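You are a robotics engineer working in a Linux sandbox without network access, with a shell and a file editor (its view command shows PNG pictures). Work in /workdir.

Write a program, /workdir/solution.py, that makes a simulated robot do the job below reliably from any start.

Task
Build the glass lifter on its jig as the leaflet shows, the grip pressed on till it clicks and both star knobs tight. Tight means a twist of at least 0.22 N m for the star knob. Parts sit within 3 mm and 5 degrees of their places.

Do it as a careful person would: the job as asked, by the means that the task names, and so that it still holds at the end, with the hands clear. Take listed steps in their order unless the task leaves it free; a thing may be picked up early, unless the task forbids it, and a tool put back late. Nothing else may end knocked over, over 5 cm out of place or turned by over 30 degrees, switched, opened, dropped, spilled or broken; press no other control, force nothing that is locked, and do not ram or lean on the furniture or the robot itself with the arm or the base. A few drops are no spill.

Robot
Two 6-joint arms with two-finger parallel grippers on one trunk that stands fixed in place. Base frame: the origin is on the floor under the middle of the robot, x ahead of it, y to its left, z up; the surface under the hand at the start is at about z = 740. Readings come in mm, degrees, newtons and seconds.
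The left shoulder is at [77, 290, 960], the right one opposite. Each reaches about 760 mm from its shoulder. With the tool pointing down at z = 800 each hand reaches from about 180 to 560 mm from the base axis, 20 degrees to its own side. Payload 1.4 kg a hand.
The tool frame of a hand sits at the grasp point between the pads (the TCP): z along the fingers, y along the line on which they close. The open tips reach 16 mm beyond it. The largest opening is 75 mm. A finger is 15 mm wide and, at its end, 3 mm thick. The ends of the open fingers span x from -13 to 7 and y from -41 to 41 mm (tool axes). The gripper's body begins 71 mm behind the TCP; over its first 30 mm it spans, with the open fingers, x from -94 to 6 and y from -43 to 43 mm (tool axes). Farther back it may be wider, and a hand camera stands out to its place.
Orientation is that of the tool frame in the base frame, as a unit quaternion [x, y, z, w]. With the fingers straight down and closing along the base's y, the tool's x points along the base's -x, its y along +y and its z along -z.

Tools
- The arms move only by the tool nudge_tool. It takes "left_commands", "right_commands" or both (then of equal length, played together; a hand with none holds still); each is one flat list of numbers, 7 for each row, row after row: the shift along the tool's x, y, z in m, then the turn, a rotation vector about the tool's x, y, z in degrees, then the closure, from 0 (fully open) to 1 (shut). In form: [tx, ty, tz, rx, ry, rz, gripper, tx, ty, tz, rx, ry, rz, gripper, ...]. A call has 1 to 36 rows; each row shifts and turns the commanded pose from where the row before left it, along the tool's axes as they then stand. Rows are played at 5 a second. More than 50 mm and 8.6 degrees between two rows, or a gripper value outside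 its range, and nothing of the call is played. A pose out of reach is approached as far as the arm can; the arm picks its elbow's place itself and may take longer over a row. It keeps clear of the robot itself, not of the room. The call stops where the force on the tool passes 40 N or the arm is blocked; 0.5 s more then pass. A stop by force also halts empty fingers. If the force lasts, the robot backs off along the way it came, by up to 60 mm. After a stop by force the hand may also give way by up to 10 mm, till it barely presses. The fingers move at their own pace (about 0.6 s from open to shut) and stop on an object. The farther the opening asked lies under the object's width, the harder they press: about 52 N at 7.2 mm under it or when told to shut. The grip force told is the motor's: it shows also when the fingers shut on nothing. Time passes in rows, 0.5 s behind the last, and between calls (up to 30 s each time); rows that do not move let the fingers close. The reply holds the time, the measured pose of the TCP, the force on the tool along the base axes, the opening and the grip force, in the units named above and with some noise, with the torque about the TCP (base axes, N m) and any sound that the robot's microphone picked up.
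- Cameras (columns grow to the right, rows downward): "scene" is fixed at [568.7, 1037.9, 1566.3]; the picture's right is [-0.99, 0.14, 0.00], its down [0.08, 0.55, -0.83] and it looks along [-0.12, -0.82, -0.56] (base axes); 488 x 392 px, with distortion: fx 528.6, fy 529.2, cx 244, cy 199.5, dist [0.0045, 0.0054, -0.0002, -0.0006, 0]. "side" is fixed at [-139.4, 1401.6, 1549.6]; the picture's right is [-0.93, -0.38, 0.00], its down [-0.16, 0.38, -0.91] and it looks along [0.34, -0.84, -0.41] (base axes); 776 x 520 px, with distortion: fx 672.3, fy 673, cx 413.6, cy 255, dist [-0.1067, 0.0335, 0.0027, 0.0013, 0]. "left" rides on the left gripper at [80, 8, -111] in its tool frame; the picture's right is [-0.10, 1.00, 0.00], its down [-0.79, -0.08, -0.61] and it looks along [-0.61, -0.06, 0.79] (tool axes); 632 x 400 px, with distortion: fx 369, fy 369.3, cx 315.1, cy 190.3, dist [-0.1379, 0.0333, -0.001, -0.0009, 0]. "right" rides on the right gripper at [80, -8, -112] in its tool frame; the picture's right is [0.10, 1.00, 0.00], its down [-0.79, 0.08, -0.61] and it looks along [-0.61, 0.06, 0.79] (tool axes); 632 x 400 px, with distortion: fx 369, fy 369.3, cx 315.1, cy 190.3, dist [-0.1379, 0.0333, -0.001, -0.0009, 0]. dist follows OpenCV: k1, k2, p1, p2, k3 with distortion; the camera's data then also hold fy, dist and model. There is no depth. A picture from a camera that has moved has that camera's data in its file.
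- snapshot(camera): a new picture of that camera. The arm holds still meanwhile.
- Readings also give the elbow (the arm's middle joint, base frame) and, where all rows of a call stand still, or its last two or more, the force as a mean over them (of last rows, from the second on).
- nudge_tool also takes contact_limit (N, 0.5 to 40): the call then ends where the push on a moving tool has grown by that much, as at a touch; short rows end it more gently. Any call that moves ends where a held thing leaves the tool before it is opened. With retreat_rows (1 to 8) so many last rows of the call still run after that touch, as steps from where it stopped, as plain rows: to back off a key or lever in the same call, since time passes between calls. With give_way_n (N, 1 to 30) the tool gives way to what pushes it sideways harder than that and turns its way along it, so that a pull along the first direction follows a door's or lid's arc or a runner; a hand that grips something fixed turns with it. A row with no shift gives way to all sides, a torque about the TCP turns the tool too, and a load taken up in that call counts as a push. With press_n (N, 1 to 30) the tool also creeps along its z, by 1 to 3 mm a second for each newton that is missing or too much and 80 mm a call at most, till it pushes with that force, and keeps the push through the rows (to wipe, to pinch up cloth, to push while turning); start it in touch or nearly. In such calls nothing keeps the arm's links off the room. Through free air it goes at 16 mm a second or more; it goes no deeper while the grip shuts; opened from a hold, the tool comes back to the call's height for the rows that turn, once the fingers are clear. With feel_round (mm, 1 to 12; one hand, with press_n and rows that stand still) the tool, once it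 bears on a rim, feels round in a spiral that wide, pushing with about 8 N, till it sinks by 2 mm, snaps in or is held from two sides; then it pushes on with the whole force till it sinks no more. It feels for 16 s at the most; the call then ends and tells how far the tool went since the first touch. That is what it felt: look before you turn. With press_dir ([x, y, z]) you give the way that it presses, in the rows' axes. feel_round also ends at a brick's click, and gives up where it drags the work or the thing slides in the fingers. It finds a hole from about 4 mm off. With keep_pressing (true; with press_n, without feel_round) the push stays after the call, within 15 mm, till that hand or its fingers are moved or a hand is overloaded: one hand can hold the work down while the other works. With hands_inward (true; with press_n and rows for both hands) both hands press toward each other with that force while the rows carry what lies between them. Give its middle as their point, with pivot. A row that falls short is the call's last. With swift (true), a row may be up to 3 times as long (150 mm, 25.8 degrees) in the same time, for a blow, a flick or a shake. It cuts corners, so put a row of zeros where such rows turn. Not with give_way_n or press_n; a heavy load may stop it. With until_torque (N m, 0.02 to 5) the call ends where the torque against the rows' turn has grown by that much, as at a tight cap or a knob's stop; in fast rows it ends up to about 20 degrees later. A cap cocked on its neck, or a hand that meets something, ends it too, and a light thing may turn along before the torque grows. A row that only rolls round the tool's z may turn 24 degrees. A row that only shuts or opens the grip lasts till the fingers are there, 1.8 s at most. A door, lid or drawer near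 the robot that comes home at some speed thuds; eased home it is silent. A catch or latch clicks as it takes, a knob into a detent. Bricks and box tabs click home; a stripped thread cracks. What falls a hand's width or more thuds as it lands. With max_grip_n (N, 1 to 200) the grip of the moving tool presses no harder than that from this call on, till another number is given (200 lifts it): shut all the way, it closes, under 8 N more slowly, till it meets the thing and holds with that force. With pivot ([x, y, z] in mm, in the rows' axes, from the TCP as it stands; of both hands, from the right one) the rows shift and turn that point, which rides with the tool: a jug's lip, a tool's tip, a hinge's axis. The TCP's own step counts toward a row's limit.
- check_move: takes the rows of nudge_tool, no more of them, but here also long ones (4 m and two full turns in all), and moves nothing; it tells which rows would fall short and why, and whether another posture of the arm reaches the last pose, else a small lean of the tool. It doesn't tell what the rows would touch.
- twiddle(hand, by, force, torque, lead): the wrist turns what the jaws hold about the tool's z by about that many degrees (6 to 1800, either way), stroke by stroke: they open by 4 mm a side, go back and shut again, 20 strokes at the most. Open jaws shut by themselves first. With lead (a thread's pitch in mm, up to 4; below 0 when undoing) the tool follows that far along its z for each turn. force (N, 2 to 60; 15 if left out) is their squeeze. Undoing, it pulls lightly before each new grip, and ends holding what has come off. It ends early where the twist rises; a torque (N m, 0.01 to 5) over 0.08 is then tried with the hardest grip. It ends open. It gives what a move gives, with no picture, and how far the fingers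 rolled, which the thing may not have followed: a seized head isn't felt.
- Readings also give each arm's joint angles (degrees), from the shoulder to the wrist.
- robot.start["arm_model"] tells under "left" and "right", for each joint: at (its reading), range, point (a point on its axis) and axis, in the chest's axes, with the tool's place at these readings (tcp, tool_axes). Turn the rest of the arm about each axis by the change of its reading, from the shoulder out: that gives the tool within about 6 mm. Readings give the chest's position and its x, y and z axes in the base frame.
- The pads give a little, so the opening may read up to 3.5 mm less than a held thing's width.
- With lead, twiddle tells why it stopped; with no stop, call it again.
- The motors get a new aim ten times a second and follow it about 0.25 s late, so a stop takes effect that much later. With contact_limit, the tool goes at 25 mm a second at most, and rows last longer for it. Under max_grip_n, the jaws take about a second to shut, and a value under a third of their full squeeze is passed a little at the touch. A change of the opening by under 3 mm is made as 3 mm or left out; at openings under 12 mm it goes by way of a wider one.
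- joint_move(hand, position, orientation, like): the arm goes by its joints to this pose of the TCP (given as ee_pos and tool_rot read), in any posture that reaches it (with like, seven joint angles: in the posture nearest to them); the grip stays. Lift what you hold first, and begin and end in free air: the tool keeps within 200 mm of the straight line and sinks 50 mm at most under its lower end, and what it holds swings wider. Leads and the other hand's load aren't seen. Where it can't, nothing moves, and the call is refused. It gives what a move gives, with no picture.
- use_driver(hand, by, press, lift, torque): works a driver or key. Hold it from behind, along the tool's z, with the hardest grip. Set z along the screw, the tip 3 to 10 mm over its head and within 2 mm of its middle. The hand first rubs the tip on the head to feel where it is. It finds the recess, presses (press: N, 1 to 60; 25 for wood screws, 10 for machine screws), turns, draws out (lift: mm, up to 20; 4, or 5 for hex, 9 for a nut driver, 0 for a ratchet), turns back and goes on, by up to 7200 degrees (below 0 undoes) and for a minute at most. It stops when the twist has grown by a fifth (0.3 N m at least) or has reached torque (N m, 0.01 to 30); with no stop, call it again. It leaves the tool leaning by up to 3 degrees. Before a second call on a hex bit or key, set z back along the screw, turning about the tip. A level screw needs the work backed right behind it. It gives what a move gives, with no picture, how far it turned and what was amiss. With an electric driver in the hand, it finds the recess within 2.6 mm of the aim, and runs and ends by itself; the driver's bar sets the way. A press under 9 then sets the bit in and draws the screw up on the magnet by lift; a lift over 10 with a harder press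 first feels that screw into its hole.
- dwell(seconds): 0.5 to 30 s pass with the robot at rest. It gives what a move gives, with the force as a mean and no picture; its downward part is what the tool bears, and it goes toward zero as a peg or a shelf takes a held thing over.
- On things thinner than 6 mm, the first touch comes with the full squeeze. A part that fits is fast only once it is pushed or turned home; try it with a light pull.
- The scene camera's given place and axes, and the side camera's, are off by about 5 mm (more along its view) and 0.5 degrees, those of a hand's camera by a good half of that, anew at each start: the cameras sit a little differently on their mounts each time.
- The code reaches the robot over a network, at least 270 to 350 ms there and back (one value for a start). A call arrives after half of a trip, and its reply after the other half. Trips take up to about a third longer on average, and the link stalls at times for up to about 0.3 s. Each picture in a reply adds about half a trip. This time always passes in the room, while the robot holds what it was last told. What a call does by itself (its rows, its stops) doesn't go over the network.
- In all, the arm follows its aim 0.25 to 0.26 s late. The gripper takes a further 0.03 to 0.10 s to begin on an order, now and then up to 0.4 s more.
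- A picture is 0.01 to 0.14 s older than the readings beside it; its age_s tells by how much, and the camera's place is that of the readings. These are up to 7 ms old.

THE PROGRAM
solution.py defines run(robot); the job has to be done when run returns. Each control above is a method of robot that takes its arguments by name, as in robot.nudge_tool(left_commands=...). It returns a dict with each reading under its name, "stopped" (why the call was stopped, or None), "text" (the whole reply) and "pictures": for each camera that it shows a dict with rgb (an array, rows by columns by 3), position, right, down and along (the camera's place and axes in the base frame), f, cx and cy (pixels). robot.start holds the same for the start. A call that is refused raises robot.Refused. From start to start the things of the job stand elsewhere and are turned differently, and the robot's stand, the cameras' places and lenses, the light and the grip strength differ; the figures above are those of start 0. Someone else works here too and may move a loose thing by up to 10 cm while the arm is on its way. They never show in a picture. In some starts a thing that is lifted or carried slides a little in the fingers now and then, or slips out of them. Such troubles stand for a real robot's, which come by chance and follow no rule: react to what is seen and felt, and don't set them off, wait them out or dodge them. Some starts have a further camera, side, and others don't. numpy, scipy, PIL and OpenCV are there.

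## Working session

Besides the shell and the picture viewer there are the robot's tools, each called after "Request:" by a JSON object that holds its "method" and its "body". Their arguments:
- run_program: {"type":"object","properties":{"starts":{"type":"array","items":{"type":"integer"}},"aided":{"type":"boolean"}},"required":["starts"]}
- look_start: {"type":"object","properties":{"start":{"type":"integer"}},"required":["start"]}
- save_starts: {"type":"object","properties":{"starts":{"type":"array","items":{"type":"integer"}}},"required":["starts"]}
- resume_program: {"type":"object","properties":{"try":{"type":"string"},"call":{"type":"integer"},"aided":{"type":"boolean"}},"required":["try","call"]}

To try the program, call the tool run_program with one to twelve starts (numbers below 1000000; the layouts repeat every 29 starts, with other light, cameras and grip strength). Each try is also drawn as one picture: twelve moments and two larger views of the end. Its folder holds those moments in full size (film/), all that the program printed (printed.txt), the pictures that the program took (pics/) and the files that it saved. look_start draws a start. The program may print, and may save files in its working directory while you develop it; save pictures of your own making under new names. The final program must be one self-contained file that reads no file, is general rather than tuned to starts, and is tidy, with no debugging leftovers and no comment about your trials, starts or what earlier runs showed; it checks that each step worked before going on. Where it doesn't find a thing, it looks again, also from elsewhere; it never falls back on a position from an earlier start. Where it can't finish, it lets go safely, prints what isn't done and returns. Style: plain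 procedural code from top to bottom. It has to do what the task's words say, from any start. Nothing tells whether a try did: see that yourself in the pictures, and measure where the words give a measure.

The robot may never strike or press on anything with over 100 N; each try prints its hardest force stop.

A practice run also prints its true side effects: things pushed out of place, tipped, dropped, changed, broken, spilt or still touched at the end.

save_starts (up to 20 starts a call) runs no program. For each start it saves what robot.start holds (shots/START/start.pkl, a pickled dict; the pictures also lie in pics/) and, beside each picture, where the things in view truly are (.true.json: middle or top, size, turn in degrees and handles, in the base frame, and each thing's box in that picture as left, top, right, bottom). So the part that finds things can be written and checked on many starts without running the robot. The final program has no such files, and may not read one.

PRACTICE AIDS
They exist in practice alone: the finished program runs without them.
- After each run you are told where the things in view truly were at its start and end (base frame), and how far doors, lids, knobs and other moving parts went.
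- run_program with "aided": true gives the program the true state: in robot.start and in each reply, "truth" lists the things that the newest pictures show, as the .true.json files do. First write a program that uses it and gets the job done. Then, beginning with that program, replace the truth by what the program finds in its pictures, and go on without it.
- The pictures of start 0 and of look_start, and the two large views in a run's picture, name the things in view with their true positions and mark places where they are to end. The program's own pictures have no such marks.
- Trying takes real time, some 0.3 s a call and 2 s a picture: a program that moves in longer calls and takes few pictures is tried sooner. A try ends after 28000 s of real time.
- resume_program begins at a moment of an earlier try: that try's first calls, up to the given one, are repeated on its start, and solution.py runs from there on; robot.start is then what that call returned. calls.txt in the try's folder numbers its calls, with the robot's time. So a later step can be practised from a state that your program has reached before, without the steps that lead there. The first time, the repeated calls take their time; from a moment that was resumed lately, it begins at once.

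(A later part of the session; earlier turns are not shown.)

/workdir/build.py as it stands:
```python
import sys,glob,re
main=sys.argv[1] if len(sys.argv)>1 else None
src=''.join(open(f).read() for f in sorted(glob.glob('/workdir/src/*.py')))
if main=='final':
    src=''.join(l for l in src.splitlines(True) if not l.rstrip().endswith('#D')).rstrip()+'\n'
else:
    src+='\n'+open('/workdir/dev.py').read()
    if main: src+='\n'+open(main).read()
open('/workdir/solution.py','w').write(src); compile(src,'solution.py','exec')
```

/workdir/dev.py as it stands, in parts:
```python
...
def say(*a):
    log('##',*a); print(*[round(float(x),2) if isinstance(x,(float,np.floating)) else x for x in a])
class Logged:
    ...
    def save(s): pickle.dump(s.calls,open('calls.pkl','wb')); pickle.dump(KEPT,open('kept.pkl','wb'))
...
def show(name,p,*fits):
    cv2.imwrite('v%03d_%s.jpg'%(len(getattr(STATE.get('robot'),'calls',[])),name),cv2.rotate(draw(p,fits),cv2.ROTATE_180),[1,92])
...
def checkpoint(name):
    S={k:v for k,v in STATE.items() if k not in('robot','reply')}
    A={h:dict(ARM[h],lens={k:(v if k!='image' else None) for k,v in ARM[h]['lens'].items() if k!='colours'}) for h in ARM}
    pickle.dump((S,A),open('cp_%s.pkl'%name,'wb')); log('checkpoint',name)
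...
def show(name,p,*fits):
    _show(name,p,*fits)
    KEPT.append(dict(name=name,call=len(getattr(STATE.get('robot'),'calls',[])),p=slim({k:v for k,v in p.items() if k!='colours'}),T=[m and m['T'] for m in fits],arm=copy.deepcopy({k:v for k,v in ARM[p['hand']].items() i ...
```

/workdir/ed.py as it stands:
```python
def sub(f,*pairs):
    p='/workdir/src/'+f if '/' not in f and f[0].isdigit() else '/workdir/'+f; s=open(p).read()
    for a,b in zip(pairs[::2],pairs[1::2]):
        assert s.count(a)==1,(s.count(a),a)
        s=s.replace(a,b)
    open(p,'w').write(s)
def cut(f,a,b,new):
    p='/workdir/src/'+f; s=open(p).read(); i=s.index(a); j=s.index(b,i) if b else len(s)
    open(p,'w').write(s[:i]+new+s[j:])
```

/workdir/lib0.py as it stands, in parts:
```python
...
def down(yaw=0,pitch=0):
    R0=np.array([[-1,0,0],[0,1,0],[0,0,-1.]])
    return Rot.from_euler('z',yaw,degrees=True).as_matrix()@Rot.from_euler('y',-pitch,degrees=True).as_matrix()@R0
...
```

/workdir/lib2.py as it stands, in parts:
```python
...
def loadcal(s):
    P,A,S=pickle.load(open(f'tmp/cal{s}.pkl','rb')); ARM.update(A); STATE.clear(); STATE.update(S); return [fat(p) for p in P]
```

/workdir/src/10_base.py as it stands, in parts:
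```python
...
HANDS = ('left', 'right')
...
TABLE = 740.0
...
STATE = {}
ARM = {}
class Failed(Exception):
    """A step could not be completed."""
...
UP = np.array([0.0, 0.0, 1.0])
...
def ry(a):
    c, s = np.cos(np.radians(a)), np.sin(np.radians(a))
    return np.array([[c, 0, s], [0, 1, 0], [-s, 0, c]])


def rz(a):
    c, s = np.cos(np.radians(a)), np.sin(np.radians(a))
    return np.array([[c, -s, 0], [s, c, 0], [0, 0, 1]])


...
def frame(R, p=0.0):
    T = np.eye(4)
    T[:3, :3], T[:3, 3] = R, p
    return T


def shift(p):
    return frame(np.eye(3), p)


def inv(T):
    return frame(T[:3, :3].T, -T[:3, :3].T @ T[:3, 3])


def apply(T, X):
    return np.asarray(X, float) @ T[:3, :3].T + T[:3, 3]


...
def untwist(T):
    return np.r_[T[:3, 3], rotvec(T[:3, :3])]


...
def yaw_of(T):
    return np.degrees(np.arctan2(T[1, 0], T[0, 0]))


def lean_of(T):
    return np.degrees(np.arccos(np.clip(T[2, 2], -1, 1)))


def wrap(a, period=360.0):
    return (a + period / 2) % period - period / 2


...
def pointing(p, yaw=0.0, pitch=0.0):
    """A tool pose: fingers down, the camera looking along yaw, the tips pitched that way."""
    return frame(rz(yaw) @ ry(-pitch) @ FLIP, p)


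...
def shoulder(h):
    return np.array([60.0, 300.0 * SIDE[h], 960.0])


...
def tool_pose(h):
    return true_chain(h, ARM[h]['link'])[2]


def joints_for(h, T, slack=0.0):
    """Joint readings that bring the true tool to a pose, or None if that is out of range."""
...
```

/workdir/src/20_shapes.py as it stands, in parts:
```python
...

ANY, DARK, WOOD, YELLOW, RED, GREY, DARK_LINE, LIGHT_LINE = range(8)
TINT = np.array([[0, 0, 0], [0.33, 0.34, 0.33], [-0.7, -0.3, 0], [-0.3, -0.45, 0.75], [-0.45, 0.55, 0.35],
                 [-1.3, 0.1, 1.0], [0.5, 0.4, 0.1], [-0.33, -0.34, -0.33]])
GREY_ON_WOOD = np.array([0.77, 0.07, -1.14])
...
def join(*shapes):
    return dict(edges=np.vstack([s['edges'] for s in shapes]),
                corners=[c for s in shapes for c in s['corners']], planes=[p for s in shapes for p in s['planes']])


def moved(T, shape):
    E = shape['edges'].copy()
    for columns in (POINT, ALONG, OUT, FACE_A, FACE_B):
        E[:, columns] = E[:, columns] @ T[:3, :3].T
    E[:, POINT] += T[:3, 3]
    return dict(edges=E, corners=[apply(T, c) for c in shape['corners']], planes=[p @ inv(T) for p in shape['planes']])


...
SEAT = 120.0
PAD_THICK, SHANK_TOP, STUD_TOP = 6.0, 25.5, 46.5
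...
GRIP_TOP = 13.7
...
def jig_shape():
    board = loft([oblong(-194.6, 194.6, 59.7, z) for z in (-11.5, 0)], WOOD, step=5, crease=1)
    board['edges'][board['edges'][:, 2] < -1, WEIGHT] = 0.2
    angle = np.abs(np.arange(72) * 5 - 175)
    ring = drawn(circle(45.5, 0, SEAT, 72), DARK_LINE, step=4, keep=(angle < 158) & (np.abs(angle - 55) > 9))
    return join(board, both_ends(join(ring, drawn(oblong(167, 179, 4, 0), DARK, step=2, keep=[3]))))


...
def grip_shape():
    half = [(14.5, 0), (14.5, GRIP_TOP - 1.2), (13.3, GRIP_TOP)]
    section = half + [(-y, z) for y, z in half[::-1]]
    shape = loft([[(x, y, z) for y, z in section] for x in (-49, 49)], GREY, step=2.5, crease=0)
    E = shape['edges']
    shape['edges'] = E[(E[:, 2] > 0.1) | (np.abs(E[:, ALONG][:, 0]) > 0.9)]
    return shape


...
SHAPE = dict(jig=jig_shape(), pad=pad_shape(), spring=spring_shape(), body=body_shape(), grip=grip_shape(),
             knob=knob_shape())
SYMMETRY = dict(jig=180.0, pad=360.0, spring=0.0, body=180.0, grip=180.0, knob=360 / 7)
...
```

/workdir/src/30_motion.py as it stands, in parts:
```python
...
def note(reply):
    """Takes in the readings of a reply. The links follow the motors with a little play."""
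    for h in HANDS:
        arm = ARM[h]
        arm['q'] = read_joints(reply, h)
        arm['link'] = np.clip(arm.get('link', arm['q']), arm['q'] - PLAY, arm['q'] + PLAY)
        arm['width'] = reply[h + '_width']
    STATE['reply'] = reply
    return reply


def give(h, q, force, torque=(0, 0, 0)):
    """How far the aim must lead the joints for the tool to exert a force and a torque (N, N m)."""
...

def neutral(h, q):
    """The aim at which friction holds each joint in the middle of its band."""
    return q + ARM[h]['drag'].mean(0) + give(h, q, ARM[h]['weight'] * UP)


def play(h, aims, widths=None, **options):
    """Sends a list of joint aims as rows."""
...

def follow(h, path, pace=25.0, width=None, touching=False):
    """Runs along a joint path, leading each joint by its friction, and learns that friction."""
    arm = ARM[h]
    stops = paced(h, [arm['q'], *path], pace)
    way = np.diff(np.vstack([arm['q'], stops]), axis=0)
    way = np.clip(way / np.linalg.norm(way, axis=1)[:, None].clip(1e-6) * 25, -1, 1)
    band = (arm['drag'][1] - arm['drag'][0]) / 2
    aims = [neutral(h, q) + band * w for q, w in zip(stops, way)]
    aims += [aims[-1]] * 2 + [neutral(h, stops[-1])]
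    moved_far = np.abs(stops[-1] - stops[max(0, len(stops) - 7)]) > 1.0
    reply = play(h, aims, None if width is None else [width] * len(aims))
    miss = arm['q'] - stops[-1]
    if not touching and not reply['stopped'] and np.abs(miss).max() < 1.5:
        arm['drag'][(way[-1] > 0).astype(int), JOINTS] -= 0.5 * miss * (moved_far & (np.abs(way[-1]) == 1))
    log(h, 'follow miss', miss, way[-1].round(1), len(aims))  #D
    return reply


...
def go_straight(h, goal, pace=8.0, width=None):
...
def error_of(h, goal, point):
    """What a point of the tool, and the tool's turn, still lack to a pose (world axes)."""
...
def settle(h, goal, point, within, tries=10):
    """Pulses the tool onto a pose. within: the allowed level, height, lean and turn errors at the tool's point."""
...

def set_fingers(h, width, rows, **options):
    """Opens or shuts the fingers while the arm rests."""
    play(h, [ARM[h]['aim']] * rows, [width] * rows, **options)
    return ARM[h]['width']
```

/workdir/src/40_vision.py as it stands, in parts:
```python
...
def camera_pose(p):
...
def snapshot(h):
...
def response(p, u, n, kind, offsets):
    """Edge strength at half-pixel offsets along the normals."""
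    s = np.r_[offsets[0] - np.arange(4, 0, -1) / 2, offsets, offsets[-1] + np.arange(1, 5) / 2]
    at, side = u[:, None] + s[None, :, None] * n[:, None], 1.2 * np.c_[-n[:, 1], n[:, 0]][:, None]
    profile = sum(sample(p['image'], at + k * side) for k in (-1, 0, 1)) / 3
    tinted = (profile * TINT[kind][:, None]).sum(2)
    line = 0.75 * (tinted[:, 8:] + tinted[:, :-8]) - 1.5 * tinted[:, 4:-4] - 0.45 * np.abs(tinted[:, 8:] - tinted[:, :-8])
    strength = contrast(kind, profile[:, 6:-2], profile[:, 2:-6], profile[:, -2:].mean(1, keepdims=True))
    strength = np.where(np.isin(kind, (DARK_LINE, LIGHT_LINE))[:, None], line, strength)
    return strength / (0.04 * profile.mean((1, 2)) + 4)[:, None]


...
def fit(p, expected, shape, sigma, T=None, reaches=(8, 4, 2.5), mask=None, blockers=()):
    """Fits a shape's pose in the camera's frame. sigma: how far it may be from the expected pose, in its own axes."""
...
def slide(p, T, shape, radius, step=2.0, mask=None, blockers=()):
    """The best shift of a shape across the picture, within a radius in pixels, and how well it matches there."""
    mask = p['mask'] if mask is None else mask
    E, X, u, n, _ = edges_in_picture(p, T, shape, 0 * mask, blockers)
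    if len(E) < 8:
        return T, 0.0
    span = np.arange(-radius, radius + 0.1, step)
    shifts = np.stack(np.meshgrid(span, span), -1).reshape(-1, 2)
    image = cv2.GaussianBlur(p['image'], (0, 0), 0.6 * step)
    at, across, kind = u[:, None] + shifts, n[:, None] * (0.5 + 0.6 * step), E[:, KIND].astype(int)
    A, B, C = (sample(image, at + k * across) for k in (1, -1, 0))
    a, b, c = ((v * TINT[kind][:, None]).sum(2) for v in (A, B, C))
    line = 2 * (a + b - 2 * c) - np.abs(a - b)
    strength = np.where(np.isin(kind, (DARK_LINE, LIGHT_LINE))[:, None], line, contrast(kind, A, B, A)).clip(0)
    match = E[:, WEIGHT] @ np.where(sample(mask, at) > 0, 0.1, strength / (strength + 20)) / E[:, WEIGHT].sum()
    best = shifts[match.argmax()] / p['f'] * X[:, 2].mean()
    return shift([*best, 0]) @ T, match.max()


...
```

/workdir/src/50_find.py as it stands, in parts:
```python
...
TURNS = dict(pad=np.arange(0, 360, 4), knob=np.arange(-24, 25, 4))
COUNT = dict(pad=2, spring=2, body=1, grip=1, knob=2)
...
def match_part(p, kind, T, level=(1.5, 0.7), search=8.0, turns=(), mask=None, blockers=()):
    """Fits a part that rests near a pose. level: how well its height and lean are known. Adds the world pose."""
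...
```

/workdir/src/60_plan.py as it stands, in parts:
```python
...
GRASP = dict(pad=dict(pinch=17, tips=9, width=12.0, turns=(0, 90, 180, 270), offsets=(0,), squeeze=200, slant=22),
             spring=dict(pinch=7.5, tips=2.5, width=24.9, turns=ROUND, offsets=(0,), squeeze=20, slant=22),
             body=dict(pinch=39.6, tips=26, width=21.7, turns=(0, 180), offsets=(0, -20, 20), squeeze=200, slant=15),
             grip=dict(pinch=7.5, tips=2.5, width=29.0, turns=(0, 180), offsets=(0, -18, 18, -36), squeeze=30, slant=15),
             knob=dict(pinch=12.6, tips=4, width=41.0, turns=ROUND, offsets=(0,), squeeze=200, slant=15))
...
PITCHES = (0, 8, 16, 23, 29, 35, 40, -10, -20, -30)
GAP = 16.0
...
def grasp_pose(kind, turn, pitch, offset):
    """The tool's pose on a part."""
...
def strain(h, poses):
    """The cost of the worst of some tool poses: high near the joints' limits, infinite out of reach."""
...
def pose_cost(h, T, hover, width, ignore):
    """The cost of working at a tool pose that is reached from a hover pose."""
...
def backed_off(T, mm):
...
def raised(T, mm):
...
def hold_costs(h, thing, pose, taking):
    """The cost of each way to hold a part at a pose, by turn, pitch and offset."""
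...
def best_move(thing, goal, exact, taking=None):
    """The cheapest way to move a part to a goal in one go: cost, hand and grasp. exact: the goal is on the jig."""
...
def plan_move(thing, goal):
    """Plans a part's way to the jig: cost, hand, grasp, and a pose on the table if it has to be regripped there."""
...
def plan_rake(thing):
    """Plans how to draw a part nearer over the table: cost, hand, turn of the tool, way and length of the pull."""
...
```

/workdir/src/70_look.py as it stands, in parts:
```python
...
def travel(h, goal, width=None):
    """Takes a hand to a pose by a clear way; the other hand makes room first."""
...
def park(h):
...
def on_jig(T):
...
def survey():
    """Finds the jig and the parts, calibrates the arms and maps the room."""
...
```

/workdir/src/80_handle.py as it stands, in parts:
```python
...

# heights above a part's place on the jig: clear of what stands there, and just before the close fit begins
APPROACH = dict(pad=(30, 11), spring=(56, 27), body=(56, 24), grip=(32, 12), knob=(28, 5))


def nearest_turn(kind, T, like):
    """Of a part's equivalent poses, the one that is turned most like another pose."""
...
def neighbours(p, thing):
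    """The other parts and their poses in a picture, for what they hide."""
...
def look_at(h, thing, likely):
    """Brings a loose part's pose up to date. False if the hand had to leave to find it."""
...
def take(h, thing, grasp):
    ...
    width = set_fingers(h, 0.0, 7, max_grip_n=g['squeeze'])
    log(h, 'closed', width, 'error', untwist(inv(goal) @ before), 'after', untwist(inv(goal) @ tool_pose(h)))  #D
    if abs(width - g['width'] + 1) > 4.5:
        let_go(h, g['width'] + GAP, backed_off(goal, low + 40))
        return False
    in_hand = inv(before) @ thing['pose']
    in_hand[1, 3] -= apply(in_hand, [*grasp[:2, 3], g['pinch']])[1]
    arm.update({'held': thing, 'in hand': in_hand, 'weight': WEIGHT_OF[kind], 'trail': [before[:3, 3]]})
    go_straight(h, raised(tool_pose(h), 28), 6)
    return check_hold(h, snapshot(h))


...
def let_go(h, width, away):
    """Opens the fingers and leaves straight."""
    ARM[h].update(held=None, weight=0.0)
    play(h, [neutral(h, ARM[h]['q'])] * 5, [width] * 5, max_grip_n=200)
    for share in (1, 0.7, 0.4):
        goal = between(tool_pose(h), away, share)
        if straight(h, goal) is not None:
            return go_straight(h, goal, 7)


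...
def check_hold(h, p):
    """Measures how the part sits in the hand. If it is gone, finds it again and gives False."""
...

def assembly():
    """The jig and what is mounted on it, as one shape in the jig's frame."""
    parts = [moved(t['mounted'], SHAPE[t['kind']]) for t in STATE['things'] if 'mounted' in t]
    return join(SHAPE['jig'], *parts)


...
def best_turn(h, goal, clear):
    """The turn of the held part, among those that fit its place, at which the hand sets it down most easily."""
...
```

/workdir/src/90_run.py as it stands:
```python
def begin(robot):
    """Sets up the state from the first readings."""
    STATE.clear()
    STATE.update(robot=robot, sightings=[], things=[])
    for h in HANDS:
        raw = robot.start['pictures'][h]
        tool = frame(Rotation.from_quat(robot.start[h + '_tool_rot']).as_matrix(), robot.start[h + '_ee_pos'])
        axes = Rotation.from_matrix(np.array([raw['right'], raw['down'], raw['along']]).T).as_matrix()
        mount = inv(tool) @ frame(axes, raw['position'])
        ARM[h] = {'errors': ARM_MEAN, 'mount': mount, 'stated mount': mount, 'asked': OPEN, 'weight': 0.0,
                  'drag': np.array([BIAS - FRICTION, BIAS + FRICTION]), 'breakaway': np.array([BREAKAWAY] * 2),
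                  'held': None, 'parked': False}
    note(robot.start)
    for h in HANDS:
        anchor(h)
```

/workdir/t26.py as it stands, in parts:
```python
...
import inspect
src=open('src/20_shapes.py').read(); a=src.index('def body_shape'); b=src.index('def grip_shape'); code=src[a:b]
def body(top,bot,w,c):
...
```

```bash
cd /workdir && cp -r src tmp/src_before_put && cat > /tmp/e1.py <<'E'
import sys; sys.path.insert(0,'/workdir')
from ed import *
sub('20_shapes.py','ANY, DARK, WOOD, YELLOW, RED, GREY, DARK_LINE, LIGHT_LINE = range(8)','ANY, DARK, WOOD, YELLOW, RED, GREY, LINE = range(7)',
 "[-1.3, 0.1, 1.0], [0.5, 0.4, 0.1], [-0.33, -0.34, -0.33]])","[-1.3, 0.1, 1.0], [0.5, 0.4, 0.1]])",
 "SEAT, 72), DARK_LINE,","SEAT, 72), LINE,","for x in (-49, 49)], GREY","for x in (-49.3, 49.3)], GREY")
sub('40_vision.py',"np.where(np.isin(kind, (DARK_LINE, LIGHT_LINE))[:, None], line, strength)","np.where((kind == LINE)[:, None], line, strength)",
 "np.where(np.isin(kind, (DARK_LINE, LIGHT_LINE))[:, None], line, contrast","np.where((kind == LINE)[:, None], line, contrast")
sub('30_motion.py',"""    STATE['reply'] = reply
""","""    STATE['reply'] = reply
    STATE['heard'] += str(reply.get('heard') or '')
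""",
'''    """The aim at which friction holds each joint in the middle of its band."""
    return q + ARM[h]['drag'].mean(0) + give(h, q, ARM[h]['weight'] * UP)''',
'''    """The aim at which friction holds each joint in the middle of its band, under the load and the push wanted."""
    return q + ARM[h]['drag'].mean(0) + give(h, q, (ARM[h]['weight'] - ARM[h]['press']) * UP)''',
"def follow(h, path, pace=25.0, width=None, touching=False):","def follow(h, path, pace=25.0, width=None):",
"if not touching and not reply","if not arm['press'] and not reply",
'''def set_fingers(''','''def bear(h, force, rows=3):
    """Presses down with a force in N from where the tool stands, and keeps that push in the moves that follow."""
    arm = ARM[h]
    arm['press'] = force
    aim = neutral(h, arm['q'])
    return play(h, [arm['aim'] + s * (aim - arm['aim']) for s in np.minimum(np.arange(1, rows + 3) / rows, 1)])


def set_fingers(''')
sub('90_run.py',"sightings=[], things=[])","sightings=[], things=[], heard='')","'held': None, 'parked': False}","'press': 0.0, 'held': None, 'parked': False}")
sub('80_handle.py',"""# heights above a part's place on the jig: clear of what stands there, and just before the close fit begins
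APPROACH = dict(pad=(30, 11), spring=(56, 27), body=(56, 24), grip=(32, 12), knob=(28, 5))


""","",
"go_straight(h, raised(tool_pose(h), 28), 6)\n    return check_hold","go_straight(h, raised(tool_pose(h), 58 if on_jig(thing['pose']) else 28), 6)\n    return check_hold",
"ARM[h].update(held=None, weight=0.0)","ARM[h].update(held=None, weight=0.0, press=0.0)")
cut('80_handle.py','def assembly():',None,'''def best_turn(h, goal):
    """The turn of the held part, among those that fit its place, at which the hand sets it down most easily."""
    arm = ARM[h]
    thing = arm['held']
    g = GRASP[thing['kind']]
    turns = [frame(rz(a)) for a in (g['turns'] if thing['kind'] != 'pad' else (0,))]
    poses = [goal @ turn @ inv(arm['in hand']) for turn in turns]
    costs = [min(pose_cost(h, raised(T, 3), raised(T, 55), g['width'] + 10, [thing]), 20 + strain(h, [T])) for T in poses]
    log(h, 'best turn', min(costs))  #D
    return turns[int(np.argmin(costs))]


def release(h):
    """Lets the held part go where it stands, and leaves upward."""
    arm = ARM[h]
    thing = arm['held']
    thing['pose'] = tool_pose(h) @ arm['in hand']
    let_go(h, GRASP[thing['kind']]['width'] + 12, raised(tool_pose(h), 58))


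def set_down(h, place):
    """Sets the held part down on the table."""
    arm = ARM[h]
    thing = arm['held']
    place = place @ best_turn(h, place)
    travel(h, raised(place @ inv(arm['in hand']), 28))
    if check_hold(h, snapshot(h)):
        go_straight(h, place @ inv(arm['in hand']), 4)
        bear(h, 3.0)
        release(h)
        thing['pose'] = frame(rz(yaw_of(thing['pose'])), [*thing['pose'][:2, 3], TABLE])
        look_at(h, thing, thing['pose'])


''')
open('/workdir/src/85_build.py','w').write('''# ------------------------------------------------------------------ building

ENDS = dict(pad=(1, -1), spring=(1, -1), body=(0,), grip=(0,), knob=(1, -1))
# height: of the part's place above the jig; clear, entry: heights above that place, clear of what stands there and
# just before the close fit begins; press: the push that seats it, N; proud: how much higher a seated part may read
FITTING = dict(pad=dict(height=0.0, clear=30, entry=11, press=4.0, proud=3.0),
               spring=dict(height=8.5, clear=54, entry=25, press=0.0, proud=5.0),
               body=dict(height=8.0, clear=56, entry=24, press=8.0, proud=6.0),
               grip=dict(height=48.0, clear=26, entry=8, press=4.0, proud=4.0),
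               knob=dict(height=41.0, clear=28, entry=8, press=3.0, proud=3.0))
GRIP_SEAT = 40.5
KNOB_SEAT = 33.0
LOBE = SYMMETRY['knob']


def mounted(kind=None):
    """The parts on the jig, from left to right."""
    parts = [t for t in STATE['things'] if 'mounted' in t and kind in (None, t['kind'])]
    return sorted(parts, key=lambda t: -t['mounted'][0, 3])


def loose(kind):
    return [t for t in STATE['things'] if 'mounted' not in t and t['kind'] == kind]


def set_mounted(thing, place):
    thing.update(mounted=place, pose=STATE['jig'] @ place)


def drawn_place(kind, end):
    """A part's place in the jig's frame as the leaflet draws it: the pads' tabs point outward."""
    return frame(rz(180 * (end < 0)), [end * SEAT, 0, FITTING[kind]['height']])


def place_of(kind, end):
    """A part's place in the jig's frame, going by where the parts under it truly stand."""
    place = drawn_place(kind, end)
    if kind != 'pad':
        left, right = (t['mounted'][:2, 3] for t in mounted('pad'))
        place[:3, :3] = rz(np.degrees(np.arctan2(*(left - right)[::-1])))
        place[:2, 3] = (left + right + end * (left - right)) / 2
    if kind == 'grip':
        place[2, 3] = mounted('body')[0]['mounted'][2, 3] + GRIP_SEAT
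    return place


def locate_work(h, p):
    """The jig's frame as this hand sees it from here; the parts on it count most, as they have some play."""
    arm = ARM[h]
    camera = camera_pose(p)
    blockers = [(inv(arm['mount']) @ arm['in hand'], SHAPE[arm['held']['kind']])] if arm['held'] else []
    parts = [moved(t['mounted'], SHAPE[t['kind']]) for t in mounted()]
    m = fit(p, inv(camera) @ STATE['jig'], join(SHAPE['jig'], *parts), [3, 3, 1.5, 0.5, 0.5, 0.7], None,
            (12, 6, 3, 2.5), None, blockers)
    log(h, 'jig', untwist(inv(STATE['jig']) @ camera @ m['T']), m['score'], m['count'])  #D
    if m['score'] < 0.5 or m['count'] < 40:
        show('nojig', p, m)  #D
        return STATE['jig']
    if len(parts) > 1:
        close = fit(p, m['T'], join(*parts), [1, 1, 0.1, 0.05, 0.05, 0.2], None, (4, 2.5), None, blockers)
        log(h, 'work', untwist(inv(m['T']) @ close['T']), close['score'], close['count'])  #D
        m = close if close['score'] > 0.5 else m
    show('jig', p, m, STATE.get('last held') if arm['held'] else None)  #D
    return camera @ m['T']


def way_in(h, place):
    """The poses through which the held part goes into its place.

    The grip has hardly any play between the shoulders: one end dips in first and slides up to its shoulder.
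    """
    if ARM[h]['held']['kind'] != 'grip':
        return [place]
    ways = [[place @ frame(ry(6 * s), [-2.5 * s, 0, 11]), place @ frame(ry(6 * s), [2 * s, 0, 11]),
             place @ shift([2 * s, 0, 4]), place @ shift([0.5 * s, 0, 0])] for s in (1, -1)]
    tools = [[STATE['jig'] @ way[0] @ frame(rz(a)) @ inv(ARM[h]['in hand']) for a in (0, 180)] for way in ways]
    return ways[int(np.argmin([min(strain(h, [T]) + (180 - lean_of(T)) / 40 for T in pair) for pair in tools]))]


def bring(h, place):
    """Brings the held part to just above a place on the jig. Gives the tool's pose for that place, or None."""
    arm = ARM[h]
    clear, entry = (FITTING[arm['held']['kind']][key] for key in ('clear', 'entry'))
    place = place @ best_turn(h, STATE['jig'] @ place)
    goal = STATE['jig'] @ place @ inv(arm['in hand'])
    travel(h, raised(goal, clear))
    for look in range(6):
        p = snapshot(h)
        if not check_hold(h, p):
            return None
        goal = locate_work(h, p) @ place @ inv(arm['in hand'])
        point = arm['in hand'][:3, 3]
        error = error_of(h, raised(goal, entry), point)
        log(h, 'bring', look, error)  #D
        if look == 0:
            go_straight(h, raised(goal, clear), 4)
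            go_straight(h, raised(goal, entry + 2), 5)
        elif np.hypot(*error[:2]) < 0.8 and np.abs(error[2:]).max() < 2.5 and look > 1:
            break
        else:
            settle(h, raised(goal, entry), point, (0.4, 2.5, 1.0, 0.8))
    return goal


def wiggle(h, goal, size):
    """Moves the held part round over its place, while the push stays on."""
    centre = apply(goal, ARM[h]['in hand'][:3, 3])
    level = raised(goal, -error_of(h, goal, ARM[h]['in hand'][:3, 3])[2])
    poses = [shift(centre + r * rz(a)[:, 0]) @ frame(rz(0.4 * r * np.sin(np.radians(1.5 * a)))) @ shift(-centre) @ level
             for a, r in zip(range(0, 721, 30), size * np.sin(np.linspace(0, np.pi, 25)) ** 0.5)]
    path = [joints_for(h, T, 4) for T in poses]
    follow(h, [q for q in path if q is not None] or [ARM[h]['q']], 2.5)


def insert(h, way, goal):
    """Lowers the held part into its place. Gives whether it went all the way down."""
    arm = ARM[h]
    fitting = FITTING[arm['held']['kind']]
    to_tool = inv(STATE['jig'] @ way[0]) @ goal
    arm['press'] = 0.5
    for place in way:
        goal = STATE['jig'] @ place @ to_tool
        go_straight(h, goal, 2.5)
        log(h, 'insert', error_of(h, goal, arm['in hand'][:3, 3]), STATE['reply'][h + '_force'])  #D
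    for size in (0, 1.5, 2.5, 3.5):
        if size:
            bear(h, max(3.0, fitting['press']))
            wiggle(h, goal, size)
        if fitting['press']:
            bear(h, fitting['press'])
        error = error_of(h, goal, arm['in hand'][:3, 3])
        log(h, 'pressed', size, error, STATE['reply'][h + '_force'])  #D
        if error[2] > -fitting['proud']:
            return True
    return False


def inspect(h, thing, place):
    """Looks whether a part that was let go sits in its place, and notes where it is."""
    kind, p = thing['kind'], snapshot(h)
    work = locate_work(h, p)
    if kind == 'spring':
        place = raised(place, PAD_THICK - place[2, 3])
    expected = work @ nearest_turn(kind, place, inv(work) @ thing['pose'])
    level = (0.5, 0.3) if kind == 'spring' else (3, 2)
    m = match_part(p, kind, expected, level, 5, TURNS['knob'] if kind == 'knob' else (), None, neighbours(p, thing))
    show('placed', p, m)  #D
    off = untwist(inv(nearest_turn(kind, work @ place, m['pose'])) @ m['pose'])
    say(kind, 'placed', off.round(1), m['score'], m['count'])  #D
    if m['score'] < 0.55:
        return False
    thing['pose'] = m['pose']
    if np.hypot(*off[:2]) > 2.8 or off[2] > FITTING[kind]['proud'] or np.hypot(*off[3:5]) > 5 or (kind != 'knob' and abs(off[5]) > 3):
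        return False
    seen = inv(work) @ m['pose']
    set_mounted(thing, frame(rz(yaw_of(seen)), [*seen[:2, 3], place[2, 3] if kind in ('pad', 'spring') else seen[2, 3]]))
    if kind == 'body':
        middle = nearest_turn(kind, thing['mounted'], np.eye(4)) @ shift([0, 0, -thing['mounted'][2, 3]])
        for pad, spring, end in zip(mounted('pad'), mounted('spring'), ENDS['pad']):
            set_mounted(pad, middle @ drawn_place('pad', end))
            set_mounted(spring, raised(pad['mounted'], PAD_THICK))
    return True


def put(h, place):
    """Fits the held part into its place and checks it. Gives whether it sits there."""
    arm = ARM[h]
    thing = arm['held']
    way = way_in(h, place)
    for _ in range(3):
        goal = bring(h, way[0])
        if goal is None:
            return False
        checkpoint('ready_%s%d' % (thing['kind'], len(mounted(thing['kind']))))  #D
        if insert(h, way, goal):
            release(h)
            return inspect(h, thing, place)
        arm['press'] = 0.0
        go_straight(h, raised(goal, FITTING[thing['kind']]['clear']), 5)
    lay_aside(h)
    return False


def lay_aside(h):
    """Sets the held part down on a free place on the table."""
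    arm = ARM[h]
    thing = arm['held']
    thing['pose'] = tool_pose(h) @ arm['in hand']
    places = [frame(rz(yaw_of(thing['pose']) + turn), [*spot, TABLE])
              for spot in free_spots(thing, thing['pose']) for turn in (0, 45, -45, 90, -90)]
    poses = [place @ inv(arm['in hand']) for place in places]
    costs = [pose_cost(h, raised(T, 3), raised(T, 55), arm['width'] + GAP, [thing]) for T in poses]
    if min(costs, default=np.inf) == np.inf:
        raise Failed('there is no room to set the %s down' % thing['kind'])
    set_down(h, places[int(np.argmin(costs))])


def distance_out(thing):
    return min(np.linalg.norm(thing['pose'][:2, 3] - shoulder(h)[:2]) for h in HANDS)


def gather():
    """Brings those parts nearer that could hardly be taken once the first ones stand on the jig."""
    for thing in sorted(STATE['things'], key=distance_out):
        kind = thing['kind']
        goal = STATE['jig'] @ drawn_place(kind, ENDS[kind][0] * np.sign(thing['pose'][1, 3] - STATE['jig'][1, 3]))
        earlier = [dict(kind=other, pose=STATE['jig'] @ drawn_place(other, end))
                   for other in list(ENDS)[:list(ENDS).index(kind)] for end in ENDS[other]]
        for _ in range(4):
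            STATE['things'] += earlier
            later = min(hold_costs(h, thing, thing['pose'], True).min() for h in HANDS)
            del STATE['things'][len(STATE['things']) - len(earlier):]
            if later < 3.5 or distance_out(thing) < 480 or not earlier:
                break
            stops = [frame(goal[:3, :3] if kind == 'body' else rz(yaw_of(thing['pose']) + turn), [*spot, TABLE])
                     for spot in free_spots(thing, goal) for turn in ((0, 45, -45) if kind == 'grip' else (0,))]
            cost, h, grasp, stop = min([(*best_move(thing, stop, False), stop) for stop in stops]
                                       + [(np.inf, None, None, None)], key=lambda plan: plan[0])
            log('gather', kind, distance_out(thing), later, cost, h)  #D
            if cost > 5.5 and plan_rake(thing)[0] < 2:
                rake(thing)
            elif cost == np.inf:
                break
            elif take(h, thing, grasp):
                set_down(h, stop)


def mount(kind):
    """Puts one more part of a kind in its place, regripping or drawing it nearer as needed. Gives the part."""
    for _ in range(12):
        taken = [np.sign(round(t['mounted'][0, 3] / SEAT)) for t in mounted(kind)]
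        pairs = zip(sorted(loose(kind), key=lambda t: -t['pose'][1, 3]), [e for e in ENDS[kind] if e not in taken])
        thing, end = min(pairs, key=lambda pair: distance_out(pair[0]))
        place = place_of(kind, end)
        cost, h, grasp, stop = plan_move(thing, STATE['jig'] @ place)
        log('plan', kind, end, cost, h, h and 180 - lean_of(grasp), stop is not None)  #D
        if h is None:
            rake(thing)
        elif not take(h, thing, grasp):
            continue
        elif stop is not None:
            set_down(h, stop)
        elif put(h, place):
            return thing
    raise Failed('a %s does not go into its place' % kind)


def press_home(grip):
    """Presses on the grip with shut fingers until it clicks."""
    for along in (0, 22, -22):
        poses = [grip['mounted'] @ pointing([along, 0, GRIP_TOP + 7 * abs(np.sin(np.radians(pitch)))], turn, pitch)
                 @ shift([1, 0, -16]) for pitch in PITCHES for turn in range(0, 360, 45)]
        options = [(h, T, STATE['jig'] @ T) for h in HANDS for T in poses]
        h, place, goal = min(options, key=lambda o: pose_cost(o[0], raised(o[2], 3), raised(o[2], 30), 6, [grip])
                             + ((172 - lean_of(o[1])) / 15) ** 2)
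        travel(h, raised(goal, 25), 6.0)
        goal = locate_work(h, snapshot(h)) @ place
        go_straight(h, raised(goal, 6), 4)
        settle(h, raised(goal, 6), [0, 0, 16], (1.5, 3, 4, 4), 4)
        STATE['heard'], ARM[h]['press'] = '', 0.5
        go_straight(h, goal, 2.5)
        for force in (6, 14, 22, 28, 33, 38, 42):
            stopped = bear(h, force, 2)['stopped']
            log(h, 'press', force, error_of(h, goal, [0, 0, 16]), STATE['reply'][h + '_force'], STATE['heard'])  #D
            clicked = 'snap' in STATE['heard'] or 'click' in STATE['heard']
            if clicked or stopped or np.hypot(*error_of(h, goal, [0, 0, 16])[:2]) > 8:
                break
        bear(h, 0.0, 4)
        go_straight(h, raised(goal, 40), 6)
        if clicked:
            return
    raise Failed('the grip does not click')


def plan_strokes(knob):
    """Plans how to turn a knob: hand, pitch, the hand's turn at the start of a stroke, and the stroke."""
    best, turns = (-np.inf,), np.arange(540, -180, -6)
    for h, pitch in itertools.product(HANDS, PITCHES[:6]):
        poses = [shift(knob['pose'][:3, 3] - 3 * UP) @ grasp_pose('knob', turn, pitch, 0) for turn in turns[:60]]
        easy = [pose_cost(h, T, backed_off(T, 15), 54, [knob]) < 3.6 for T in poses] * 2
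        for first in range(60):
            room = 6 * (np.argmin(easy[first:first + 40] + [False]) - 1)
            stroke = LOBE * (np.floor((room - 12) / LOBE - 0.5) + 0.5)
            if stroke > 0:
                best = max(best, (stroke + 0.2 * room - 1.5 * pitch, h, pitch, turns[first] - (room - stroke) / 2, stroke))
    if len(best) == 1:
        raise Failed('a knob cannot be turned from any side')
    return best[1:]


def swing(h, centre, pitch, first, last, sink=0.0):
    """Turns the hand about a knob's axis, from one turn to another."""
    n = 2 + int(abs(last - first) / 5)
    path = [joints_for(h, shift(centre - s * UP) @ grasp_pose('knob', turn, pitch, 0), 8)
            for turn, s in zip(np.linspace(first, last, n), np.linspace(0, sink, n))]
    if any(q is None for q in path):
        raise Failed('a knob is out of reach')
    return follow(h, path[1:], 31)


def tighten(h):
    """Twists the knob in the fingers with a set torque. Gives whether it stands against that."""
    arm = ARM[h]
    set_fingers(h, 0.0, 6, max_grip_n=200)
    start, torque = yaw_of(tool_pose(h)), 0.5
    for _ in range(14):
        before = yaw_of(tool_pose(h))
        reply = play(h, [neutral(h, arm['q']) + give(h, arm['q'], np.zeros(3), [0, 0, -torque])] * 4)
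        step, felt = wrap(before - yaw_of(tool_pose(h))), reply[h + '_ft_torque'][2]
        log(h, 'tighten', torque, step, felt, arm['width'])  #D
        tight = felt > 0.6 and step < 2.5
        if tight or wrap(start - yaw_of(tool_pose(h))) > 35:
            break
        torque = min(torque + 0.15, 1.25)
    bear(h, 0.0, 2)
    return tight


def screw_down(knob):
    """Runs a knob down its stud with light strokes, in which the fingers slip at the seat, and then tightens it."""
    h, pitch, first, stroke = plan_strokes(knob)
    log('strokes', h, pitch, first, stroke)  #D
    arm, grasp, wide = ARM[h], grasp_pose('knob', first, pitch, 0), GRASP['knob']['width'] + 12
    travel(h, raised(shift(knob['pose'][:3, 3]) @ grasp, 30), wide)
    due, tight = None, False
    for count in range(int(10 * 360 / stroke)):
        p = snapshot(h)
        work = locate_work(h, p)
        m = match_part(p, 'knob', work @ knob['mounted'], (1.5, 1), 4, TURNS['knob'], None, neighbours(p, knob))
        show('knob', p, m)  #D
        seen = inv(work) @ m['pose']
        if m['score'] > 0.55:
            set_mounted(knob, frame(rz(yaw_of(seen)), seen[:3, 3]))
        centre = apply(work, knob['mounted'][:3, 3])
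        lag = 0.0 if due is None else wrap(yaw_of(knob['mounted']) - due, LOBE)
        log(h, 'knob', count, seen[:3, 3], lag, m['score'])  #D
        due = yaw_of(knob['mounted']) - stroke
        if count == 0:
            go_straight(h, shift(centre) @ grasp, 5)
        settle(h, shift(centre) @ grasp, [0, 0, 10], (1.5, 1.5, 3, 4), 4)
        if abs(lag) > 8 and knob['mounted'][2, 3] < KNOB_SEAT + 2.5:
            tight, due = tighten(h), None
        else:
            set_fingers(h, 0.0, 6, max_grip_n=12)
            arm['press'] = 1.5
            reply = swing(h, centre, pitch, first, first - stroke, 1.25 * stroke / 360)
            log(h, 'stroke', arm['width'], reply[h + '_ft_torque'][2], reply[h + '_force'], error_of(h, shift(centre) @ grasp_pose('knob', first - stroke, pitch, 0), [0, 0, 10]))  #D
            arm['press'] = 0.0
        play(h, [neutral(h, arm['q'])] * 3, [wide] * 3)
        if tight:
            let_go(h, wide, raised(tool_pose(h), 58))
            return
        swing(h, centre, pitch, first - wrap(first - yaw_of(tool_pose(h)) - 180 - 90) - 90, first)
    let_go(h, wide, raised(tool_pose(h), 58))
    raise Failed('a knob does not come tight')


''')
E
python /tmp/e1.py && cat > m_c.py <<'E'
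def run(robot):
    robot=Logged(robot); begin(robot)
    try:
        survey(); checkpoint('survey'); robot.save()
        gather(); checkpoint('gather')
        for kind,count in COUNT.items():
            for k in range(count):
                thing=mount(kind); checkpoint('%s%d'%(kind,k))
                if kind=='grip': press_home(thing); checkpoint('clicked')
                if kind=='knob': screw_down(thing); checkpoint('tight%d'%k)
                robot.save()
        for h in HANDS: park(h)
        say('done',STATE['reply']['time'])
    except Exception: say(traceback.format_exc()[-700:])
    robot.save()
E
python build.py m_c.py && cat > t28.py <<'E'
exec(open('lib2.py').read())
def log(*a):
    if a[0] in('gather','plan','rake'): print('  ',*[round(float(x),1) if isinstance(x,(float,np.floating)) else x for x in a],end=';')
def take(h,t,g): ARM[h]['held']=t; return True
def set_down(h,stop): ARM[h]['held']['pose']=stop; ARM[h]['held']=None
def put(h,place): set_mounted(ARM[h]['held'],place); ARM[h]['held']=None; return True
def rake(t):
    c,h,R,pull,L=plan_rake(t); log('rake',t['kind'],c,h,L)
    if h is None: raise Failed('rake')
    t['pose']=shift(L*pull)@t['pose']
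for s in map(int,sys.argv[1:]):
    P=loadcal(s); t0=time.time()
    for h in HANDS: ARM[h]['held']=None
    print(s,end='')
    try:
        gather()
        for kind,count in COUNT.items():
            for k in range(count):
                t=mount(kind)
                if kind=='knob': print('   strokes',plan_strokes(t),end='')
    except Failed as e: print('FAILED',e)
    print('  %.0fs'%(time.time()-t0))
E
(python t28.py 0 1 2 3 6 7 > tmp/a.txt 2>&1 &  python t28.py 9 12 14 16 17 18 > tmp/b.txt 2>&1; wait); cat tmp/a.txt tmp/b.txt | sed 's/np.float64//g; s/ False//g; s/plan //g'
```

```text
0   gather grip 582.6 inf inf None;   rake grip -7.4 right 120.0;   pad -1 0.3 right 8.0;   pad 1 0.8 left 8.0;   spring -1 2.1 right 23.0;   spring 1 4.8 right 40.0;   body 0 2.8 right 16.0;   grip 0 2.8 right 16.0;   knob -1 0.3 right 0.0;   strokes ('right', 0, (468.0), (180.0))   knob 1 2.6 left 23.0;   strokes ('left', 8, (429.0), (180.0))  7s
1   pad -1 0.4 right 0.0;   pad 1 0.2 left 0.0;   spring 1 0.5 left 10.0;   spring -1 0.2 right 0.0;   body 0 1.2 right 0.0;   grip 0 0.7 right 0.0;   knob -1 0.2 right 0.0;   strokes ('right', 0, (474.0), (180.0))   knob 1 0.5 left 0.0;   strokes ('left', 0, (420.0), (180.0))  7s
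2   pad -1 0.2 right 0.0;   pad 1 1.5 right 0.0;   spring -1 0.1 right 0.0;   spring 1 0.6 right 8.0;   body 0 0.7 right 0.0;   grip 0 1.3 right 8.0;   knob 1 1.2 left 10.0;   strokes ('right', 0, (486.0), (180.0))   knob -1 0.0 right 0.0;   strokes ('right', 0, (453.0), (180.0))  9s
3   gather grip 555.6 inf inf None;   rake grip -5.0 right 100.0;   pad -1 0.7 right 8.0;   pad 1 0.6 left 0.0;   spring -1 0.4 right 0.0;   spring 1 2.9 left 35.0;   body 0 3.4 left 16.0;   grip 0 5.6 right 29.0;   knob -1 1.0 right 0.0;   strokes ('right', 8, (471.0), (180.0))   knob 1 1.3 left 16.0;   strokes ('left', 0, (432.0), (180.0))  17s
6   pad -1 0.6 right 0.0;   pad 1 3.5 left 16.0 True;   pad 1 1.1 left 16.0;   spring 1 1.0 left 0.0;   spring -1 0.6 right 16.0;   body 0 0.6 right 0.0;   grip 0 1.4 right 0.0;   knob -1 0.1 right 0.0;   strokes ('right', 0, (456.0), (180.0))   knob 1 1.4 left 16.0;   strokes ('right', 8, (483.0), (180.0))  10s
7   gather grip 609.0 inf inf None;   rake grip -2.4 right 60.0;   gather grip 549.1 inf inf None;   pad 1 2.1 left 23.0;   pad -1 1.8 right 16.0;   spring -1 0.6 right 16.0;   spring 1 4.2 left 40.0;   body 0 7.8 right 35.0;   grip 0 inf None None;   rake grip -5.2 right 80.0;   grip 0 4.7 right 20.0;   knob -1 1.3 right 16.0;   strokes ('right', 16, (436.2857142857143), (128.57142857142858))   knob 1 3.1 left 23.0;   strokes ('left', 23, (371.57142857142856), (77.14285714285714))  11s
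9   pad -1 0.3 right 0.0;   pad 1 1.3 left 0.0;   spring 1 0.4 left 0.0;   spring -1 0.1 right 0.0;   body 0 0.8 right 0.0;   grip 0 0.6 right 0.0;   knob 1 0.3 left 0.0;   strokes ('left', 0, (414.0), (180.0))   knob -1 0.2 right 0.0;   strokes ('right', 0, (468.0), (180.0))  8s
12   pad -1 0.3 right 0.0;   pad 1 0.5 left 8.0;   spring -1 0.1 right 0.0;   spring 1 0.4 left 8.0;   body 0 1.1 right 0.0;   grip 0 1.0 right 8.0;   knob 1 1.2 left 0.0;   strokes ('left', 0, (414.0), (180.0))   knob -1 2.4 right 23.0;   strokes ('right', 0, (468.0), (180.0))  6s
14   pad -1 0.0 right 0.0;   pad 1 1.7 left 23.0;   spring 1 1.6 left 23.0;   spring -1 0.6 right 16.0;   body 0 0.9 right 8.0;   grip 0 8.4 right 40.0 True;   grip 0 0.7 right 8.0;   knob -1 0.4 right 0.0;   strokes ('right', 0, (456.0), (180.0))   knob 1 4.5 left 29.0;   strokes ('right', 23, (460.2857142857143), (128.57142857142858))  16s
16   gather grip 694.7 inf inf None;   rake grip -3.3 right 160.0;   pad 1 0.8 left 8.0;   pad -1 0.5 right 0.0;   spring -1 0.2 right 0.0;   spring 1 0.6 left 0.0;   body 0 1.0 right 8.0;   grip 0 2.6 right 16.0;   knob 1 2.7 left 23.0;   strokes ('left', 8, (420.0), (180.0))   knob -1 3.9 right 40.0 True;   knob -1 0.1 right 0.0;   strokes ('right', 0, (468.0), (180.0))  10s
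17   gather grip 606.9 inf inf None;   rake grip -7.8 right 130.0;   pad 1 0.3 left 8.0;   pad -1 1.3 right 10.0;   spring -1 0.4 right 0.0;   spring 1 1.2 left 23.0;   body 0 3.1 left 16.0;   grip 0 5.5 right 29.0;   knob -1 1.3 right 10.0;   strokes ('right', 8, (471.0), (180.0))   knob 1 4.0 left 40.0 True;   knob 1 0.3 left 0.0;   strokes ('left', 0, (432.0), (180.0))  19s
18   gather grip 668.4 inf inf None;   rake grip -8.7 right 160.0;   pad -1 0.2 right 0.0;   pad 1 2.1 left 23.0;   spring 1 1.4 left 23.0;   spring -1 1.2 right 23.0;   body 0 0.9 right 8.0;   grip 0 1.3 right 8.0;   knob 1 2.6 left 23.0;   strokes ('left', 23, (388.2857142857143), (128.57142857142858))   knob -1 1.3 right 16.0;   strokes ('right', 0, (456.0), (180.0))  6s
```

```bash
cd /workdir && python build.py m_c.py && echo built
```

```text
built
```

Request:
{"method": "run_program", "body": {"starts": [1,12]}}

```text
start 1: the program ran to its end; ended at 1368 s after 529 calls; force stops 0; side effects: none; picture: runs/021_start1/film.png
truly, at the start (base frame, mm): suction pad middle [370.0, 319.0, 763.0], turned 58.0 degrees; coil spring middle [212.0, 264.0, 747.0], turned -41.0 degrees; suction pad middle [288.0, -269.0, 763.0], turned 2.0 degrees; coil spring middle [272.0, -393.0, 747.0], turned 162.0 degrees; lifter body middle [263.0, 14.0, 766.0], turned -99.0 degrees; handle grip middle [516.0, -210.0, 747.0], turned 118.0 degrees; star knob middle [531.0, 153.0, 749.0], turned -173.0 degrees; star knob middle [370.0, -429.0, 749.0], turned 107.0 degrees; leaflet middle [690.0, 65.0, 873.0], turned -94.0 degrees
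truly, at the end (base frame, mm): suction pad middle [405.0, 95.0, 775.0], turned 89.0 degrees; coil spring middle [405.0, 88.0, 766.0], turned -86.0 degrees; suction pad middle [407.0, -157.0, 775.0], turned -94.0 degrees; coil spring middle [406.0, -151.0, 766.0], turned 161.0 degrees; lifter body middle [406.0, -31.0, 785.0], turned -89.0 degrees; handle grip middle [406.0, -31.0, 805.0], turned -89.0 degrees; star knob middle [405.0, 89.0, 794.0], turned 71.0 degrees; star knob middle [408.0, -151.0, 794.0], turned 87.0 degrees
pad placed [ 1.3  0.3  1.2 -0.1 -0.1  0. ] 0.84 154
pad placed [-0.2  0.9  0.6 -0.5  0.2 -0. ] 0.92 163
spring placed [-0.1 -0.7 -0.   0.  -0.   0. ] 0.65 46
spring placed [-1.6 -0.   0.1 -0.1 -0.1 -0. ] 0.8 64
body placed [-2.   0.2 -1.8 -0.  -0.6 -0.1] 0.84 153
grip placed [ 1.9  0.1  0.8 -0.2  0.3 -0.2] 0.98 89
knob placed [-0.1  0.1 -0.6  0.3  0.4 -9. ] 0.86 122
knob placed [ -2.3  -0.9   1.9   0.1  -0.1 -25.2] 0.8 111
done 1367.9

start 12: the program ran to its end; ended at 270 s after 87 calls; force stops 0; side effects: none; picture: runs/021_start12/film.png
truly, at the start (base frame, mm): suction pad middle [341.0, 263.0, 763.0], turned -172.0 degrees; coil spring middle [429.0, 193.0, 747.0], turned -74.0 degrees; suction pad middle [295.0, -366.0, 763.0], turned 178.0 degrees; coil spring middle [402.0, -357.0, 747.0], turned 7.0 degrees; lifter body middle [296.0, 8.0, 766.0], turned 111.0 degrees; handle grip middle [540.0, -460.0, 747.0], turned 9.0 degrees; star knob middle [571.0, 358.0, 749.0], turned 138.0 degrees; star knob middle [616.0, -234.0, 749.0], turned -6.0 degrees; leaflet middle [697.0, 23.0, 873.0], turned -91.0 degrees
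truly, at the end (base frame, mm): suction pad middle [341.0, 263.0, 763.0], turned -172.0 degrees; coil spring middle [429.0, 193.0, 747.0], turned -74.0 degrees; suction pad middle [451.0, -360.0, 774.0], turned -68.0 degrees; lifter body middle [296.0, 8.0, 766.0], turned 111.0 degrees; handle grip middle [540.0, -460.0, 747.0], turned 9.0 degrees; star knob middle [571.0, 358.0, 749.0], turned 138.0 degrees; star knob middle [616.0, -234.0, 749.0], turned -6.0 degrees; clay plant pot middle [815.0, -600.0, 810.0], turned -90.0 degrees
lost pad 0.0
Traceback (most recent call last):
  File "solution.py", line 1949, in run
    thing=mount(kind); checkpoint('%s%d'%(kind,k))
  File "solution.py", line 1764, in mount
    elif put(h, place):
         ~~~^^^^^^^^^^
  File "solution.py", line 1692, in put
    goal = bring(h, way[0])
  File "solution.py", line 1610, in bring
    if not check_hold(h, p):
           ~~~~~~~~~~^^^^^^
  File "solution.py", line 1484, in check_hold
    search(thing, np.linspace(trail[-2], trail[-1], 8))
    ~~~~~~^^^^^^^^^^^^^^^^^^^^^^^^^^^^^^^^^^^^^^^^^^^^^
  File "solution.py", line 1319, in search
    raise Failed('a %s cannot be found' % thing['kind'])
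<run_path>.Failed: a pad cannot be found
```

```bash
cd /workdir && grep -v "follow miss\|pulse" runs/021_start12/log.txt | cut -c1-220 | tail -42; ls runs/021_start12/*.jpg | tr '\n' ' '
```

```text
 43  143.1 right held pad 6.1 [ -1.86 -15.64  -4.71   0.2   -1.7    1.29] 0.18 23
 43  143.1 right jig [ 3.48 -3.05  1.21  0.3  -0.26 -0.29] 0.88 69
 43  143.1 right bring 1 [25.42 27.09 -7.45  5.58 -5.35  1.18]
 45  145.4    reply nudge_tool ['stopped in row 3 (right hand): the held thing left the tool; the commanded pose is now the measured one']
 45  146.7 right stopped: stopped in row 3 (right hand): the held thing left the tool; the commanded pose is now the measured one
 55  159.9 ## lost pad 0.0
 57  165.3 right route 1 9.0
 59  171.5 right route 1 9.0
 61  177.8 right route 1 9.0
 63  183.3 right route 1 9.0
 65  187.9 right route 1 9.0
 66  194.1 left route 1 9.0
 68  199.8 left route 1 9.0
 69  207.1 right route 1 9.0
 71  210.9 right route 1 9.0
 72  216.3 left route 1 9.0
 74  221.4 left route 1 9.0
 75  227.7 right route 1 9.0
 77  232.1 right route 1 9.0
 79  239.2 right route 1 9.0
 80  244.5 left route 1 9.0
 82  249.9 left route 1 9.0
 83  256.4 right route 1 9.0
 85  262.5 right route 1 9.0
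 87  269.0 ## Traceback (most recent call last):
  File "solution.py", line 1949, in run
    thing=mount(kind); checkpoint('%s%d'%(kind,k))
  File "solution.py", line 1764, in mount
    elif put(h, place):
         ~~~^^^^^^^^^^
  File "solution.py", line 1692, in put
    goal = bring(h, way[0])
  File "solution.py", line 1610, in bring
    if not check_hold(h, p):
           ~~~~~~~~~~^^^^^^
  File "solution.py", line 1484, in check_hold
    search(thing, np.linspace(trail[-2], trail[-1], 8))
    ~~~~~~^^^^^^^^^^^^^^^^^^^^^^^^^^^^^^^^^^^^^^^^^^^^^
  File "solution.py", line 1319, in search
    raise Failed('a %s cannot be found' % thing['kind'])
<run_path>.Failed: a pad cannot be found

runs/021_start12/v032_look_pad.jpg runs/021_start12/v034_look_pad.jpg runs/021_start12/v038_held.jpg runs/021_start12/v040_held.jpg runs/021_start12/v040_jig.jpg runs/021_start12/v043_held.jpg runs/021_start12/v043_jig.jpg runs/021_start12/v059_search.jpg runs/021_start12/v061_search.jpg runs/021_start12/v063_search.jpg runs/021_start12/v065_search.jpg runs/021_start12/v068_search.jpg runs/021_start12/v071_search.jpg runs/021_start12/v074_search.jpg runs/021_start12/v077_search.jpg runs/021_start12/v079_search.jpg runs/021_start12/v082_search.jpg runs/021_start12/v085_search.jpg runs/021_start12/v087_search.jpg 
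```

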